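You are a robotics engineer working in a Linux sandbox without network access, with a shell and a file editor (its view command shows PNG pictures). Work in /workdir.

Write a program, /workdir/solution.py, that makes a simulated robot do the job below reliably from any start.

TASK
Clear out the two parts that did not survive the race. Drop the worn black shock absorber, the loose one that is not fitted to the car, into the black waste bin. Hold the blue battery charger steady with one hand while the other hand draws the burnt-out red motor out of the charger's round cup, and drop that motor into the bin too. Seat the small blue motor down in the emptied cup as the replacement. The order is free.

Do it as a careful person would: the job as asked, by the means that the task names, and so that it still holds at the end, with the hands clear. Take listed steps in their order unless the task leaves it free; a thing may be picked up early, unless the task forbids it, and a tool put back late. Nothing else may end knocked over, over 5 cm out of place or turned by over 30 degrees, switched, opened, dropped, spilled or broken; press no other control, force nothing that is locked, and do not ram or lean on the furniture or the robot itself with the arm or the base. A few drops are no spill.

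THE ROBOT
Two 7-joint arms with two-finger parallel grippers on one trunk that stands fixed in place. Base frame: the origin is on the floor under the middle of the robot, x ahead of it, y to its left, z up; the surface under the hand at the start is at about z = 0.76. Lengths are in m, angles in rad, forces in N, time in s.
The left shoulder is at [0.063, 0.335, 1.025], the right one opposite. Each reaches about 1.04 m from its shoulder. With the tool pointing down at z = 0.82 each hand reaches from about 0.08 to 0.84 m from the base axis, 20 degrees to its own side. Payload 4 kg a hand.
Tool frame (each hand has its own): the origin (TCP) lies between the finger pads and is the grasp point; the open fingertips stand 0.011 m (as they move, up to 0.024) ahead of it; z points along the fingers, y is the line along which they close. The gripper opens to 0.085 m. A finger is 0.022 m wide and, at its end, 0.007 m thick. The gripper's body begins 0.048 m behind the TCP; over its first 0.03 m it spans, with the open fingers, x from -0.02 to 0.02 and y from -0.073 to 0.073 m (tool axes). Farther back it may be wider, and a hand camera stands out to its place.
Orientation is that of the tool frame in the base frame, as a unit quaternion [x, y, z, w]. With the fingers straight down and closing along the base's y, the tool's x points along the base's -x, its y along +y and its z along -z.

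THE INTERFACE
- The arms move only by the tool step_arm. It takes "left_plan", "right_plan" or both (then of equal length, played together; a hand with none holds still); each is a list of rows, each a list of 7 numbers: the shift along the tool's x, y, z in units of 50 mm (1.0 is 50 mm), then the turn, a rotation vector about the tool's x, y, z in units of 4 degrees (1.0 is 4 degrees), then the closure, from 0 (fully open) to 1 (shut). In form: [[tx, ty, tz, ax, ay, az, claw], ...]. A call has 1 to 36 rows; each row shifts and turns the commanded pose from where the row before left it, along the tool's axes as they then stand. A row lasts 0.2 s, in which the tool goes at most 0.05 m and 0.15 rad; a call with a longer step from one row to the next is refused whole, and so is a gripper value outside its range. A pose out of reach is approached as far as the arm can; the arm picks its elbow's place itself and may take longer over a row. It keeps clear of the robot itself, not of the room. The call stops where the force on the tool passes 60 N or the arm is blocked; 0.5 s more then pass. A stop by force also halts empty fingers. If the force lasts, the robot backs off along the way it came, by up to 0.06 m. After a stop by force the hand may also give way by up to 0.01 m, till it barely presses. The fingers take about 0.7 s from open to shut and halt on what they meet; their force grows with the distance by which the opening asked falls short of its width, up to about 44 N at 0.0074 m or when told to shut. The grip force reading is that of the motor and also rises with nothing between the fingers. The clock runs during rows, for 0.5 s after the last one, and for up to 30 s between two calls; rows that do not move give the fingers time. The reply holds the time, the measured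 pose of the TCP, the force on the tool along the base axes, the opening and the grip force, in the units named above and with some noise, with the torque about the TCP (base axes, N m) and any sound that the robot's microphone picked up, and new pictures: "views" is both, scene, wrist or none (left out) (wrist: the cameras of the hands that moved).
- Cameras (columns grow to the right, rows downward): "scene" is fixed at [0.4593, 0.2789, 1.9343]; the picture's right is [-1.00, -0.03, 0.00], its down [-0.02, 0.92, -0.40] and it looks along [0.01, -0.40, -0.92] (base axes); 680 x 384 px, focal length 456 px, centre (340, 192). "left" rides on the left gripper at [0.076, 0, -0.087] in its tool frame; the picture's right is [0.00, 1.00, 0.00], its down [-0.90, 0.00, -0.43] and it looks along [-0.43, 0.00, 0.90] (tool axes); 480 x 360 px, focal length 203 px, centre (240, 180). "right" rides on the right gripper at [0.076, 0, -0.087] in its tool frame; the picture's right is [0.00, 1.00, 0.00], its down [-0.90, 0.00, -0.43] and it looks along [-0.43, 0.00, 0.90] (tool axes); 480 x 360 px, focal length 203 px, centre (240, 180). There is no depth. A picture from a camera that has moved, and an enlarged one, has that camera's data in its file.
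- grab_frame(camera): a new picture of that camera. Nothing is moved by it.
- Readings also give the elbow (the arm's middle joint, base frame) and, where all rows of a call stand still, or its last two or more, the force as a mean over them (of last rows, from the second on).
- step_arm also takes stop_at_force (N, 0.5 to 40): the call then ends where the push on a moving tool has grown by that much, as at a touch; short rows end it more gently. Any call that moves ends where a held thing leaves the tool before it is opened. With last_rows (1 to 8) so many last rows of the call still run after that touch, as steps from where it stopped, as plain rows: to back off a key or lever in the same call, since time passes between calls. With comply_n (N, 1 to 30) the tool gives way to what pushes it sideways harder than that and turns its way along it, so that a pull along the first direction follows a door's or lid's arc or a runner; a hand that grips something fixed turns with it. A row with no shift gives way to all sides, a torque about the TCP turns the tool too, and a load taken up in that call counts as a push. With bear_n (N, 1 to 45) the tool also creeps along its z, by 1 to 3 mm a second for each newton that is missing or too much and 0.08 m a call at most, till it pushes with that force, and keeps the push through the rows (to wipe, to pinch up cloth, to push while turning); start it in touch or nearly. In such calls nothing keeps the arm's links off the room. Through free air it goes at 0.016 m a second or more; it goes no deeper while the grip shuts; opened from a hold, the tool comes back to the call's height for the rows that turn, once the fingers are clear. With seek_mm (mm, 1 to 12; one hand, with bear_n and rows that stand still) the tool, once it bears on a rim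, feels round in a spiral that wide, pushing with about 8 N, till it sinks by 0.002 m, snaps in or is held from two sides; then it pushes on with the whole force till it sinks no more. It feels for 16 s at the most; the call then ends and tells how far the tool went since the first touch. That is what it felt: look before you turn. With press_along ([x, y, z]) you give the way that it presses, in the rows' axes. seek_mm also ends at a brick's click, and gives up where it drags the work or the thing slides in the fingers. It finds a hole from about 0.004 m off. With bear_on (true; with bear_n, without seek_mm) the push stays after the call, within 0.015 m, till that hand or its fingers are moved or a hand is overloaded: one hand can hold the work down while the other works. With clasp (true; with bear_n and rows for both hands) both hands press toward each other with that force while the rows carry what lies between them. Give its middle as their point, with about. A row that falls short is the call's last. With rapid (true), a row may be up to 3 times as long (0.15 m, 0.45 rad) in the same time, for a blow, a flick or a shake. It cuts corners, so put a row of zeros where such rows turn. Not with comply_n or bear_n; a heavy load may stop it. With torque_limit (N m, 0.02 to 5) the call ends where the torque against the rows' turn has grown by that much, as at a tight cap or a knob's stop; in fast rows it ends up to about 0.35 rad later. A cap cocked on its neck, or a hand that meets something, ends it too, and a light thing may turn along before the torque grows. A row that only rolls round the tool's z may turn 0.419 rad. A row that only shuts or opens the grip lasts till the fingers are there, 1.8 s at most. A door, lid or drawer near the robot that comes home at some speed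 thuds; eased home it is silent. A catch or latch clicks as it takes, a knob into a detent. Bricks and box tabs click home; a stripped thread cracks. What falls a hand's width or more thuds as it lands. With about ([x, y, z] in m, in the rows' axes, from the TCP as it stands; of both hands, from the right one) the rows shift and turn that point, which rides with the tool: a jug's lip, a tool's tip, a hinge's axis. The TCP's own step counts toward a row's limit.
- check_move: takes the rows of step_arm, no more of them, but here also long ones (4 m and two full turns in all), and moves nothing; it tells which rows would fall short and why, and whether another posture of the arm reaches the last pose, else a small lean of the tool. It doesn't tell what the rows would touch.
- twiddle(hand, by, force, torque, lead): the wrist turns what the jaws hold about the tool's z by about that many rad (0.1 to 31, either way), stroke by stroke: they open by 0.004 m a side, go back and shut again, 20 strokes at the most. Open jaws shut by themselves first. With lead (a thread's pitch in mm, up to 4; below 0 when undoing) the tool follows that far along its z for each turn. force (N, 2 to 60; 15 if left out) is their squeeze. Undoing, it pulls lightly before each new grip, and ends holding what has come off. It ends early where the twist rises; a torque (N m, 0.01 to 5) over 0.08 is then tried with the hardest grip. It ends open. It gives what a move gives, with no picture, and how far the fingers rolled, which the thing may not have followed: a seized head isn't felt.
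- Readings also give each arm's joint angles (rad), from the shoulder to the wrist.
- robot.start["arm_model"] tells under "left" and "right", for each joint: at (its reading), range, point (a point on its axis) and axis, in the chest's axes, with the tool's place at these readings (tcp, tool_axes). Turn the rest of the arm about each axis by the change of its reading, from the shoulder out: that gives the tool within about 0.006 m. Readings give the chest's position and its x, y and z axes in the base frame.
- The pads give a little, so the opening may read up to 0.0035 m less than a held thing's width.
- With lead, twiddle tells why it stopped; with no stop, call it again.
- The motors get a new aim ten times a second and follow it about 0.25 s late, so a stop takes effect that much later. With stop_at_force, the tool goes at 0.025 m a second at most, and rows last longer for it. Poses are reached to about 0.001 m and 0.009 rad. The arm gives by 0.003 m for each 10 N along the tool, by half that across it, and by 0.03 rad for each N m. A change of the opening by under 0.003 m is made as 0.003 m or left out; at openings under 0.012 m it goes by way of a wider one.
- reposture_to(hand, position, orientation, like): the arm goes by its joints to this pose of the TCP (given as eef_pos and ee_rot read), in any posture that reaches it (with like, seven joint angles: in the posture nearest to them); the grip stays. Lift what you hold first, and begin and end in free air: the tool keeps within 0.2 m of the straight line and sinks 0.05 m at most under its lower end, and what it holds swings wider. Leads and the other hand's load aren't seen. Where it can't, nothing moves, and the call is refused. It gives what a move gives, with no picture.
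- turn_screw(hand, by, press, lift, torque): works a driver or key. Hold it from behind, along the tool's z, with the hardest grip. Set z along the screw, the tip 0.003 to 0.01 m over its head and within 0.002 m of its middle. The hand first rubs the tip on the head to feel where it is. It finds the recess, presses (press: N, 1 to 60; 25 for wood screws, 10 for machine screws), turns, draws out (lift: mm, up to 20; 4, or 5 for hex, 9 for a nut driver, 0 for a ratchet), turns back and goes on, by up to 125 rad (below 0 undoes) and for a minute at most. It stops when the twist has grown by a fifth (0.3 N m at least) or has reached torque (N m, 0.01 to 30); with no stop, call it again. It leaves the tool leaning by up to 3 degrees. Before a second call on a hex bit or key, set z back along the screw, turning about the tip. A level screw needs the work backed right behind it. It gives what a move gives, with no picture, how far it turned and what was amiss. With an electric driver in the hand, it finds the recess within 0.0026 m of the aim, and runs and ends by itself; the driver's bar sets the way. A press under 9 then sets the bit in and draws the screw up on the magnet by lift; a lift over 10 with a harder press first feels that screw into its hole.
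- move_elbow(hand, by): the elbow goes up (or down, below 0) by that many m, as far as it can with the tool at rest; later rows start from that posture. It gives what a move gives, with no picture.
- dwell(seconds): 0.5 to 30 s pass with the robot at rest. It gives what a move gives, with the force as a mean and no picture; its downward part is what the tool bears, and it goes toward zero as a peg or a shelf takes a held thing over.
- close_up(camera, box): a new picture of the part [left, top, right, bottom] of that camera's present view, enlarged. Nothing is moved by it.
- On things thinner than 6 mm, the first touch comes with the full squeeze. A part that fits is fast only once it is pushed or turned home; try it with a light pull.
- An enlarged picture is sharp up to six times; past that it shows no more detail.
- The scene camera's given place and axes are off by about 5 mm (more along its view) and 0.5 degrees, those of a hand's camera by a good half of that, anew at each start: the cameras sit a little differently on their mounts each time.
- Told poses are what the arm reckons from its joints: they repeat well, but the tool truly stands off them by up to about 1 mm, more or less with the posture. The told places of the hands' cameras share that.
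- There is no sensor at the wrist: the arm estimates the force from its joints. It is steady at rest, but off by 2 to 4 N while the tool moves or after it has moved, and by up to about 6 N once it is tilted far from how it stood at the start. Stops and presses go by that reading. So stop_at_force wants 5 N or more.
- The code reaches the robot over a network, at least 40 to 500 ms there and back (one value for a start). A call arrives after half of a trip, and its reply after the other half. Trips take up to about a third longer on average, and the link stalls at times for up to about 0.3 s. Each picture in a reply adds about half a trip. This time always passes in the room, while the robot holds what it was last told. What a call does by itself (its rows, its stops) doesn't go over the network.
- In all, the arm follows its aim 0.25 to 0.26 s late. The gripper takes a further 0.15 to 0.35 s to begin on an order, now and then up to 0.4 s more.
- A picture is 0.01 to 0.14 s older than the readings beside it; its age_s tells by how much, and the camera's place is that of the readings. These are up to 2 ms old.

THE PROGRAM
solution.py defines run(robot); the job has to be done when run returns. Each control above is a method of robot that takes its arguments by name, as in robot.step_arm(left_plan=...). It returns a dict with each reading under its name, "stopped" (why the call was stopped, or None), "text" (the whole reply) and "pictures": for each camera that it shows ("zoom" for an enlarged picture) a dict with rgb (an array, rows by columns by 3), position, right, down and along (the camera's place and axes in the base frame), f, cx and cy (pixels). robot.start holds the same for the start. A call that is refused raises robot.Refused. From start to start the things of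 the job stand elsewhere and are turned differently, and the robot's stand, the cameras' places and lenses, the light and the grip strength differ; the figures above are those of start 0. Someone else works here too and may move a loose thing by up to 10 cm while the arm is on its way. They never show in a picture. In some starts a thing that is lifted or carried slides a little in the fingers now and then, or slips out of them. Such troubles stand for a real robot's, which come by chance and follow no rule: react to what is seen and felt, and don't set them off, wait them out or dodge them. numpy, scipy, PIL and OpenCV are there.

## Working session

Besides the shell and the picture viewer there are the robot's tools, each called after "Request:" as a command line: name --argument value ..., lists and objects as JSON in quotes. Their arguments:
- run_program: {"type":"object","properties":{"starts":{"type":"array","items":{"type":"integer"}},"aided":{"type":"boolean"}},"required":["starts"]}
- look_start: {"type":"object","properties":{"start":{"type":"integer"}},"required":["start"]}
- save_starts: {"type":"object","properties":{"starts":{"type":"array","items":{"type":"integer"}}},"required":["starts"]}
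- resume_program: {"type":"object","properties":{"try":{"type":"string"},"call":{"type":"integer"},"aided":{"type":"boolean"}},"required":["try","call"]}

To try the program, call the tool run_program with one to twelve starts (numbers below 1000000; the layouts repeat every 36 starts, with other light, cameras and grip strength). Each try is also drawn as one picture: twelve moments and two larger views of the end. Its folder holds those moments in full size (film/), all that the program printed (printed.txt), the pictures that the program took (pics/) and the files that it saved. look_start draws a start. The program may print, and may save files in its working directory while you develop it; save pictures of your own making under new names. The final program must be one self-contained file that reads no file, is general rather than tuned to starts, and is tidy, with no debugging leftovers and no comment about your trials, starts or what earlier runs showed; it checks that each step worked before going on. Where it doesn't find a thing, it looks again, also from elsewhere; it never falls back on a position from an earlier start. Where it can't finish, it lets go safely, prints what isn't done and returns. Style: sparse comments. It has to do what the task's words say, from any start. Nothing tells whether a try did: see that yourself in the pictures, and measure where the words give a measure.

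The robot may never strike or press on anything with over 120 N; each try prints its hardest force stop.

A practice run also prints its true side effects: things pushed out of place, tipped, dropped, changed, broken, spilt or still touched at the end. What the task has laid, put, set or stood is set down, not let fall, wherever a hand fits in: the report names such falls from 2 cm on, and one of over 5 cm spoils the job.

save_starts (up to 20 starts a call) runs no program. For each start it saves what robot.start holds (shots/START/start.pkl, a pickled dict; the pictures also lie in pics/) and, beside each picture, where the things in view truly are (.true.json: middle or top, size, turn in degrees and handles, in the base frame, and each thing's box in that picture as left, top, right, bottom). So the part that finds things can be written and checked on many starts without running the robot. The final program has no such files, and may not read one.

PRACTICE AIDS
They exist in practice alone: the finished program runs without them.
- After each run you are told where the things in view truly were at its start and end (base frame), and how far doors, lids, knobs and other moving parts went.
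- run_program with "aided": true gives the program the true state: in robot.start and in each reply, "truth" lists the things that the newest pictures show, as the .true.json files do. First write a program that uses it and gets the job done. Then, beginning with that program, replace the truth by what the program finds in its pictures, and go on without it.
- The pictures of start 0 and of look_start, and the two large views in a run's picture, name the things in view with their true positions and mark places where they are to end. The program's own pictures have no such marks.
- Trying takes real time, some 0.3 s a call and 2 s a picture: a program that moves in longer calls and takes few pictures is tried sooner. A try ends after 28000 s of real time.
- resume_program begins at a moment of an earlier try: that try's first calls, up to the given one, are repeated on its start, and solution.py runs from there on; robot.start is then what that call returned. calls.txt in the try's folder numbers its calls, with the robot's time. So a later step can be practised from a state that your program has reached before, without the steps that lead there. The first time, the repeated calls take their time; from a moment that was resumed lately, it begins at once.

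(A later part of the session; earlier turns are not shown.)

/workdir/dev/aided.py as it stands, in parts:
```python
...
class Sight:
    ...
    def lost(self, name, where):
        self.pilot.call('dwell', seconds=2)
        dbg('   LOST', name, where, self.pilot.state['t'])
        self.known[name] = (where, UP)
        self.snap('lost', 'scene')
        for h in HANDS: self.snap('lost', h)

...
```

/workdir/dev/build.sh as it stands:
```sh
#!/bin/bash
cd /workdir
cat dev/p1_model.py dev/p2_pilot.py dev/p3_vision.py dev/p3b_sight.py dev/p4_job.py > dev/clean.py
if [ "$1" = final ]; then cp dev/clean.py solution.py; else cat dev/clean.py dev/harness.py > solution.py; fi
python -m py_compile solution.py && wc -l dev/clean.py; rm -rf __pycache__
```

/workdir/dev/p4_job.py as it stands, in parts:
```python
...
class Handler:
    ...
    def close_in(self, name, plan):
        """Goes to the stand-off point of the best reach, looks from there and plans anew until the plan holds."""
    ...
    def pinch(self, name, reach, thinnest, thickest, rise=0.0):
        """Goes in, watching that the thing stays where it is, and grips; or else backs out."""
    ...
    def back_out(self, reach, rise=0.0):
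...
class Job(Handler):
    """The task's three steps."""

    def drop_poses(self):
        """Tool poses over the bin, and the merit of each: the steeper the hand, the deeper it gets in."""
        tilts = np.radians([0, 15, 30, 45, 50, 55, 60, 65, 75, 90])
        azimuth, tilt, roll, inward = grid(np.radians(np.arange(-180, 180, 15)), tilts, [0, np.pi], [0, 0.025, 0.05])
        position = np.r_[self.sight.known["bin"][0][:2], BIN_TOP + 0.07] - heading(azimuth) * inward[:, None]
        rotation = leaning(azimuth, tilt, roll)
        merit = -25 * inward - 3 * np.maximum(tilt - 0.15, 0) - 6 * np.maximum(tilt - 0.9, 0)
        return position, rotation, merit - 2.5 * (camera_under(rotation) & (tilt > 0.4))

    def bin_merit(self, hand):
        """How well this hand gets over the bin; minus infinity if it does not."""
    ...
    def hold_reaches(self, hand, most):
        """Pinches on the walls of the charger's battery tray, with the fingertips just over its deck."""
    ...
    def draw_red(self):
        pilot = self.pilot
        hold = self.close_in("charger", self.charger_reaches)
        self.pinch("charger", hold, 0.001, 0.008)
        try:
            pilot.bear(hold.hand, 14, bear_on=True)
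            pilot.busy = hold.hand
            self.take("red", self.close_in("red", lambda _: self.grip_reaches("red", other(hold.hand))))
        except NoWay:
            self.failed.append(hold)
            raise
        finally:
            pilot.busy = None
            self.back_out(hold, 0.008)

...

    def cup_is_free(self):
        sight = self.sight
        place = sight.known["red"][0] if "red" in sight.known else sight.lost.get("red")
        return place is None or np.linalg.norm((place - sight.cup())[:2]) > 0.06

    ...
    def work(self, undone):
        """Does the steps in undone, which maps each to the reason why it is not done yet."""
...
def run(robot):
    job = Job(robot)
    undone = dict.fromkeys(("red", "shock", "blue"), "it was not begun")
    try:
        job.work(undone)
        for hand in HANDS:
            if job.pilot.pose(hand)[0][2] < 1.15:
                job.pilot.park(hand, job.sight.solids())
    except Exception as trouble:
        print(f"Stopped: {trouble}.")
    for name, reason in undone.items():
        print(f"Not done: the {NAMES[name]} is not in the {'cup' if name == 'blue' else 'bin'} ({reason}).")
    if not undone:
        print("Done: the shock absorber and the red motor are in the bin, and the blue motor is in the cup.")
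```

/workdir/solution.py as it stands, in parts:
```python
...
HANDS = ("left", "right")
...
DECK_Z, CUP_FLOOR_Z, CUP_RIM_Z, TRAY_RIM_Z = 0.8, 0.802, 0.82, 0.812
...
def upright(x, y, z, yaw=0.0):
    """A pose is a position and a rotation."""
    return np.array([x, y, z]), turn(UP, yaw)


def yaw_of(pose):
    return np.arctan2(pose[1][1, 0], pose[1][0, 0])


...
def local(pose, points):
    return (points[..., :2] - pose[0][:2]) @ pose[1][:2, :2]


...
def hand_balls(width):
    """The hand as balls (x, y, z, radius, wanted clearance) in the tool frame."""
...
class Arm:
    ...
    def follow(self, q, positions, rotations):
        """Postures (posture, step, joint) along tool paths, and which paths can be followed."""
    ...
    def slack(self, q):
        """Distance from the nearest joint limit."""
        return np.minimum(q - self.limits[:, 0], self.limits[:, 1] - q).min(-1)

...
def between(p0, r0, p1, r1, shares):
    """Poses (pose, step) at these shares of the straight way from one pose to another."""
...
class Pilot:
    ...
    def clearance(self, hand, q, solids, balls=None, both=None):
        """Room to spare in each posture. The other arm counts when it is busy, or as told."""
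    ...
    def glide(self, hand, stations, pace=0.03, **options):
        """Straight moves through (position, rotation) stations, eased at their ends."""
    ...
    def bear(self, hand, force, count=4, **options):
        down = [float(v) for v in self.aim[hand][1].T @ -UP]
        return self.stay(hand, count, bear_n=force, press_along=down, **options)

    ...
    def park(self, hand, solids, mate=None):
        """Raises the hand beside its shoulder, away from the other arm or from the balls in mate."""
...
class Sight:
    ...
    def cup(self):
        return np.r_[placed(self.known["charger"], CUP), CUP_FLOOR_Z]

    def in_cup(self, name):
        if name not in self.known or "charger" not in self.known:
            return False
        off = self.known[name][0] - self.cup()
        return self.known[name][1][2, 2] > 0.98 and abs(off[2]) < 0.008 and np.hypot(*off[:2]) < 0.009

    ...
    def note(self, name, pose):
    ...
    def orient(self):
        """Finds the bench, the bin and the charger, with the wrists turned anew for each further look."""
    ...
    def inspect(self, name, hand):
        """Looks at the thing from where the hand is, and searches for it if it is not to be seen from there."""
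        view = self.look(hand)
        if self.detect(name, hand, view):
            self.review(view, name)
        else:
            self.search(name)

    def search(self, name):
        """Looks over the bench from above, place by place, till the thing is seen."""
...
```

View /workdir/v/z.png

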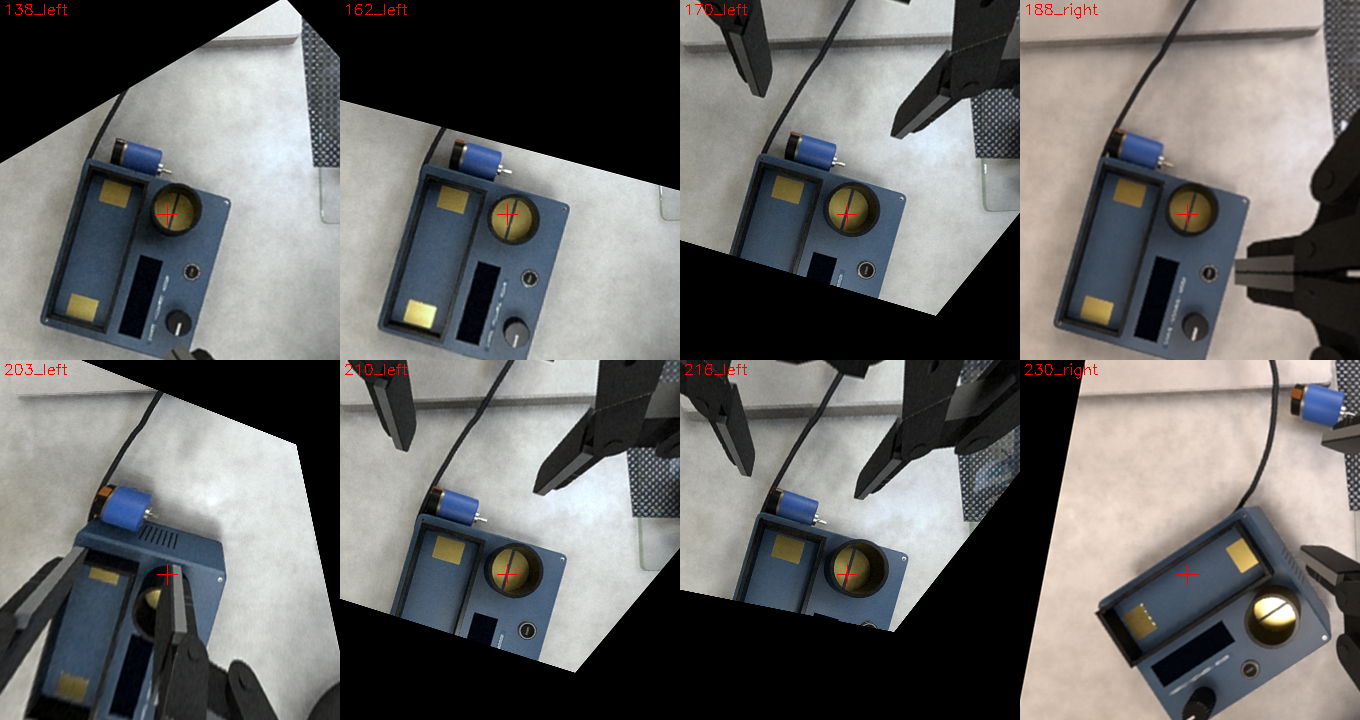

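```bash
cd /workdir; python - <<'E'
p='dev/p4_job.py'; s=open(p).read()
s=s.replace('''        self.pinch("charger", hold, 0.001, 0.008)
        try:
            pilot.bear(hold.hand, 14''','''        self.pinch("charger", hold, 0.001, 0.008)
        self.home = self.home or self.sight.known["charger"]
        try:
            pilot.bear(hold.hand, 14''')
s=s.replace('''    """The task's three steps."""

''','''    """The task's three steps."""

    home = None  # the charger's pose when it was first held

''')
s=s.replace('''    def cup_is_free(self):''','''    def homeward(self, position, rotation):
        """Where a tool pose on the charger gets to when the charger is back in its place."""
        now = self.sight.known["charger"]
        back = self.home[1] @ now[1].T
        return self.home[0] + back @ (position - now[0]), back @ rotation

    def slide_reaches(self, hands):
        """Holds on the charger, best near its middle, with which the hand can slide it back."""
        pilot, solids, found = self.pilot, self.sight.solids(("charger", "blue")), []
        for hold in [hold for hand in hands for hold in self.hold_reaches(hand, 100)]:
            arm, pose = pilot.arms[hold.hand], (hold.position, hold.rotation)
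            trail, good = arm.follow(hold.trail[-1:], *between(*pose, *self.homeward(*pose), np.linspace(0.125, 1, 8)))
            if good[0] and arm.slack(trail).min() > 0.05 and pilot.clearance(hold.hand, trail, solids, hand_balls(0.022)).min() > 0:
                hold.trail = np.vstack([hold.trail, trail[0]])
                hold.merit -= 25 * np.linalg.norm(local(self.sight.known["charger"], hold.position))
                found.append(hold)
        return found

    def put_charger_back(self):
        """A hand that has caught the cord drags the charger round; it is then slid back by the wall of its tray."""
        pilot, sight = self.pilot, self.sight
        for _ in range(4):
            now = sight.known["charger"]
            twist, shift = Rotation.from_matrix(self.home[1] @ now[1].T).magnitude(), np.linalg.norm(self.home[0] - now[0])
            if twist < 0.1 or (twist < 0.35 and shift < 0.035):
                return
            with contextlib.suppress(Trouble):
                hold = self.close_in("charger", self.slide_reaches)
                self.pinch("charger", hold, 0.001, 0.008)
                pilot.glide(hold.hand, [self.homeward(*pilot.aim[hold.hand])], 0.01, stop_at_force=20)
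                sight.note("charger", self.home)
                self.back_out(hold, 0.008)
                sight.inspect("charger", hold.hand)
        print("The charger may be out of its place.")

    def cup_is_free(self):''')
s=s.replace('''        job.work(undone)
''','''        job.work(undone)
        if job.home:
            job.put_charger_back()
''')
open(p,'w').write(s)
E
dev/build.sh; cat >> solution.py <<'E'
def _run(robot):
    job = Job(robot); sight = job.sight
    sight.orient(); sight.search("charger"); sight.note("blue", upright(*sight.cup())); sight.lost.clear()
    job.home = upright(0.519, 0.089, DECK_Z, np.radians(-16))
    job.put_charger_back()
    print(sight.known["charger"][0].round(3), np.degrees(yaw_of(sight.known["charger"])).round(), sight.in_cup("blue"))
    for hand in HANDS:
        if job.pilot.pose(hand)[0][2] < 1.15:
            job.pilot.park(hand, job.sight.solids())
E
sed -n 80,84p solution.py
```

```text
1966 dev/clean.py


def local(pose, points):
    return (points[..., :2] - pose[0][:2]) @ pose[1][:2, :2]
```

Request:
resume_program --try "076_start890311" --call 225 --aided true

```text
start 890311: the program ran to its end; ended at 463 s after 28 calls; force stops 0; side effects: none; picture: runs/077_start890311/film.png
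truly, at the start (base frame, m): shock absorber middle [0.834, -0.078, 0.781], turned -90.0 degrees; waste bin middle [0.324, -0.195, 0.895], turned 140.0 degrees; battery charger middle [0.519, 0.089, 0.79], turned -16.0 degrees; electric motor middle [0.566, 0.053, 0.829], turned -16.0 degrees; electric motor middle [0.792, 0.198, 0.8], turned 63.0 degrees; charger motor cup top [0.566, 0.053, 0.802], turned -16.0 degrees; charger mode dial middle [0.461, 0.049, 0.81], turned to 0.0 degrees (shut 0.0, open 120.0)
truly, at the end (base frame, m): waste bin middle [0.326, -0.199, 0.895], turned 139.0 degrees; battery charger middle [0.518, 0.084, 0.79], turned -17.0 degrees; electric motor middle [0.66, -0.065, 0.778], turned -27.0 degrees; charger motor cup top [0.564, 0.047, 0.802], turned -17.0 degrees; front right car wheel middle [0.656, -0.177, 0.793], turned to -0.0 degrees (shut 0.0, open 360.0); right steering hub middle [0.659, -0.193, 0.792], turned to -0.0 degrees (shut -18.0, open 18.0); charger mode dial middle [0.459, 0.045, 0.81], turned to 0.0 degrees (shut 0.0, open 120.0); charger start key middle [0.507, 0.03, 0.802], slid to -0.0 (shut 0.0, open 0.002); battery charger cord middle [0.695, 0.096, 0.793]; aerial nut middle [0.753, -0.258, 0.823], turned -90.0 degrees; front suspension arm middle [0.651, -0.212, 0.782], turned to -0.0 degrees (shut 0.0, open 6.0); upper washers drawer middle [0.93, 0.319, 1.008], slid to 0.0 (shut 0.0, open 0.125); front suspension arm middle [0.645, -0.291, 0.782], turned to -0.0 degrees (shut 0.0, open 6.0); front left car wheel middle [0.644, -0.326, 0.793], turned to -0.0 degrees (shut 0.0, open 360.0)
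truly, parts that move: charger mode dial turns from 0 (shut) to 120 (open) degrees: 0 at the start, 0 to 0 on the way, 0 at the end; charger start key slides from 0 (shut) to 2 (open) mm: -0 at the start, -0 to -0 on the way, -0 at the end; front right car wheel turns from 0 (shut) to 360 (open) degrees: -0 at the start, -0 to -0 on the way, -0 at the end; right steering hub turns from -18 (shut) to 18 (open) degrees: -0 at the start, -0 to -0 on the way, -0 at the end; front suspension arm turns from 0 (shut) to 6 (open) degrees: -0 at the start, -0 to -0 on the way, -0 at the end; front suspension arm turns from 0 (shut) to 6 (open) degrees: -0 at the start, -0 to -0 on the way, -0 at the end; front suspension arm turns from 0 (shut) to 6 (open) degrees: -0 at the start, -0 to -0 on the way, -0 at the end; rear right car wheel turns from 0 (shut) to 360 (open) degrees: -0 at the start, -0 to -0 on the way, -0 at the end
[0.519 0.084 0.8  ] -17.0 False
```

```bash
cd /workdir; ls; ls runs | tail -20; ls runs/077_start890311; cat runs/077_start890311/printed.txt | tail -40; tail -60 runs/077_start890311/dbg.txt
```

```text
dev
pics
runs
shots
solution.py
start0
v
074_start865386
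074_start871617
074_start877848
074_start884079
074_start890310
074_start896541
075_start890310
076_start828001
076_start834232
076_start840463
076_start846694
076_start852925
076_start859156
076_start865387
076_start871618
076_start877849
076_start884080
076_start890311
076_start896542
077_start890311
calls.txt
dbg.txt
film
film.png
log.pkl
pics
printed.txt
solution.py
[0.519 0.084 0.8  ] -17.0 False
orient  t=423
 -> bench [0.888 0.084 0.760] 0 [0.310 -0.190 0.760] yaw0 err[-16.0 9.0] true yaw139 tilt0 [0.526 0.025 0.800] yaw-59 err[-2.0 5.0] true yaw-58 tilt0
search charger t=423
 forget charger pic3
 look_down_on [0.524 0.033 0.793] t=423
  -> left
 = charger pic6 [0.528 0.019 0.800] yaw-58 err[-0.0 -0.8] true yaw-58 tilt0
 = blue pic6 [0.659 -0.066 0.778] ax[-0.49 -0.87 0.00] err[-0.9 -1.0 0.0] true yaw-27 tilt90
= blue pic6 [0.539 -0.039 0.829] ax[0.00 0.00 1.00] err[-121.3 26.0 51.0] true yaw-27 tilt90
close_in charger t=433
 come_to l [0.535 0.026 0.827] az-58 t5 w22 m1.7 t=433
 = charger pic8 [0.529 0.019 0.800] yaw-58 err[0.9 -0.9] true yaw-58 tilt0
 forget blue pic8
 = blue pic8 [0.659 -0.067 0.778] ax[-0.46 -0.89 0.00] err[-0.9 -1.7 0.0] true yaw-27 tilt90
 come_to l [0.537 0.024 0.826] az0 t0 w22 m2.0 t=443
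pinch l [0.537 0.024 0.826] az0 t0 w22 m2.0 t=446
 -> width 0.0040
= charger pic10 [0.519 0.089 0.800] yaw-16 err[-9.0 69.0] true yaw-58 tilt0
= charger pic12 [0.519 0.084 0.800] yaw-17 err[0.6 -0.2] true yaw-17 tilt0
park left t=460
end t 462.7 cpu 11
```

```bash
cd /workdir; wc -l dev/p*.py; cat dev/build.sh; diff dev/final_076.py <(cat dev/p1_model.py dev/p2_pilot.py dev/p3_vision.py dev/p3b_sight.py dev/p4_job.py)
```

```text
   290 dev/p1_model.py
   230 dev/p2_pilot.py
   355 dev/p3_vision.py
   360 dev/p3b_sight.py
   731 dev/p4_job.py
  1966 total
#!/bin/bash
cd /workdir
cat dev/p1_model.py dev/p2_pilot.py dev/p3_vision.py dev/p3b_sight.py dev/p4_job.py > dev/clean.py
if [ "$1" = final ]; then cp dev/clean.py solution.py; else cat dev/clean.py dev/harness.py > solution.py; fi
python -m py_compile solution.py && wc -l dev/clean.py; rm -rf __pycache__
1581a1582,1583
>     home = None  # the charger's pose when it was first held
> 
1769a1772
>         self.home = self.home or self.sight.known["charger"]
1861a1865,1899
>     def homeward(self, position, rotation):
>         """Where a tool pose on the charger gets to when the charger is back in its place."""
>         now = self.sight.known["charger"]
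>         back = self.home[1] @ now[1].T
>         return self.home[0] + back @ (position - now[0]), back @ rotation
> 
>     def slide_reaches(self, hands):
>         """Holds on the charger, best near its middle, with which the hand can slide it back."""
>         pilot, solids, found = self.pilot, self.sight.solids(("charger", "blue")), []
>         for hold in [hold for hand in hands for hold in self.hold_reaches(hand, 100)]:
>             arm, pose = pilot.arms[hold.hand], (hold.position, hold.rotation)
>             trail, good = arm.follow(hold.trail[-1:], *between(*pose, *self.homeward(*pose), np.linspace(0.125, 1, 8)))
>             if good[0] and arm.slack(trail).min() > 0.05 and pilot.clearance(hold.hand, trail, solids, hand_balls(0.022)).min() > 0:
>                 hold.trail = np.vstack([hold.trail, trail[0]])
>                 hold.merit -= 25 * np.linalg.norm(local(self.sight.known["charger"], hold.position))
>                 found.append(hold)
>         return found
> 
>     def put_charger_back(self):
>         """A hand that has caught the cord drags the charger round; it is then slid back by the wall of its tray."""
>         pilot, sight = self.pilot, self.sight
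>         for _ in range(4):
>             now = sight.known["charger"]
>             twist, shift = Rotation.from_matrix(self.home[1] @ now[1].T).magnitude(), np.linalg.norm(self.home[0] - now[0])
>             if twist < 0.1 or (twist < 0.35 and shift < 0.035):
>                 return
>             with contextlib.suppress(Trouble):
>                 hold = self.close_in("charger", self.slide_reaches)
>                 self.pinch("charger", hold, 0.001, 0.008)
>                 pilot.glide(hold.hand, [self.homeward(*pilot.aim[hold.hand])], 0.01, stop_at_force=20)
>                 sight.note("charger", self.home)
>                 self.back_out(hold, 0.008)
>                 sight.inspect("charger", hold.hand)
>         print("The charger may be out of its place.")
> 
1917a1956,1957
>         if job.home:
>             job.put_charger_back()
```

```bash
cd /workdir/runs; cat 076_start890311/printed.txt; wc -l 076_start890311/calls.txt; tail -45 076_start890311/calls.txt | cut -c1-200; echo; cat 077_start890311/calls.txt | tail -32 | cut -c1-200
```

```text
Done: the shock absorber and the red motor are in the bin, and the blue motor is in the cup.
225 076_start890311/calls.txt
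181 335.1 s step_arm
182 335.2 s grab_frame
183 337.5 s step_arm
184 343.5 s step_arm
185 345.4 s step_arm
186 348.8 s step_arm
187 350.9 s step_arm
188 352.9 s step_arm
189 354.7 s step_arm
190 361.5 s step_arm
191 365.8 s reposture_to
192 369.2 s reposture_to
193 370.0 s step_arm
194 370.1 s grab_frame
195 370.5 s close_up
196 375.9 s reposture_to
197 376.7 s step_arm
198 376.8 s grab_frame
199 377.0 s close_up
200 380.5 s step_arm
201 380.6 s grab_frame
202 382.7 s step_arm
203 382.8 s grab_frame
204 385.1 s step_arm
205 386.7 s step_arm
206 388.5 s step_arm
207 395.6 s step_arm
208 395.7 s grab_frame
209 395.9 s close_up
210 396.3 s grab_frame
211 397.8 s step_arm
212 400.7 s step_arm
213 401.9 s step_arm
214 403.9 s step_arm
215 404.0 s grab_frame
216 404.2 s close_up
217 404.4 s close_up
218 404.6 s grab_frame
219 406.7 s step_arm
220 410.4 s reposture_to
221 410.5 s grab_frame
222 410.9 s close_up
223 414.0 s reposture_to
224 416.4 s reposture_to
225 419.8 s reposture_to

222 411.2 s close_up
223 414.2 s reposture_to
224 416.7 s reposture_to
225 420.1 s reposture_to
226 421.9 s step_arm
227 423.3 s step_arm
228 423.4 s grab_frame
229 423.6 s grab_frame
230 424.2 s grab_frame
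231 428.9 s grab_frame
232 431.3 s step_arm
233 433.3 s reposture_to
234 433.4 s grab_frame
235 433.6 s close_up
236 437.6 s step_arm
237 442.3 s reposture_to
238 443.1 s step_arm
239 443.2 s grab_frame
240 443.4 s close_up
241 446.1 s step_arm
242 446.2 s grab_frame
243 448.4 s step_arm
244 448.5 s grab_frame
245 450.8 s step_arm
246 452.0 s step_arm
247 455.6 s step_arm
248 457.3 s step_arm
249 458.1 s step_arm
250 459.7 s step_arm
251 459.8 s grab_frame
252 460.0 s close_up
253 462.7 s reposture_to
```

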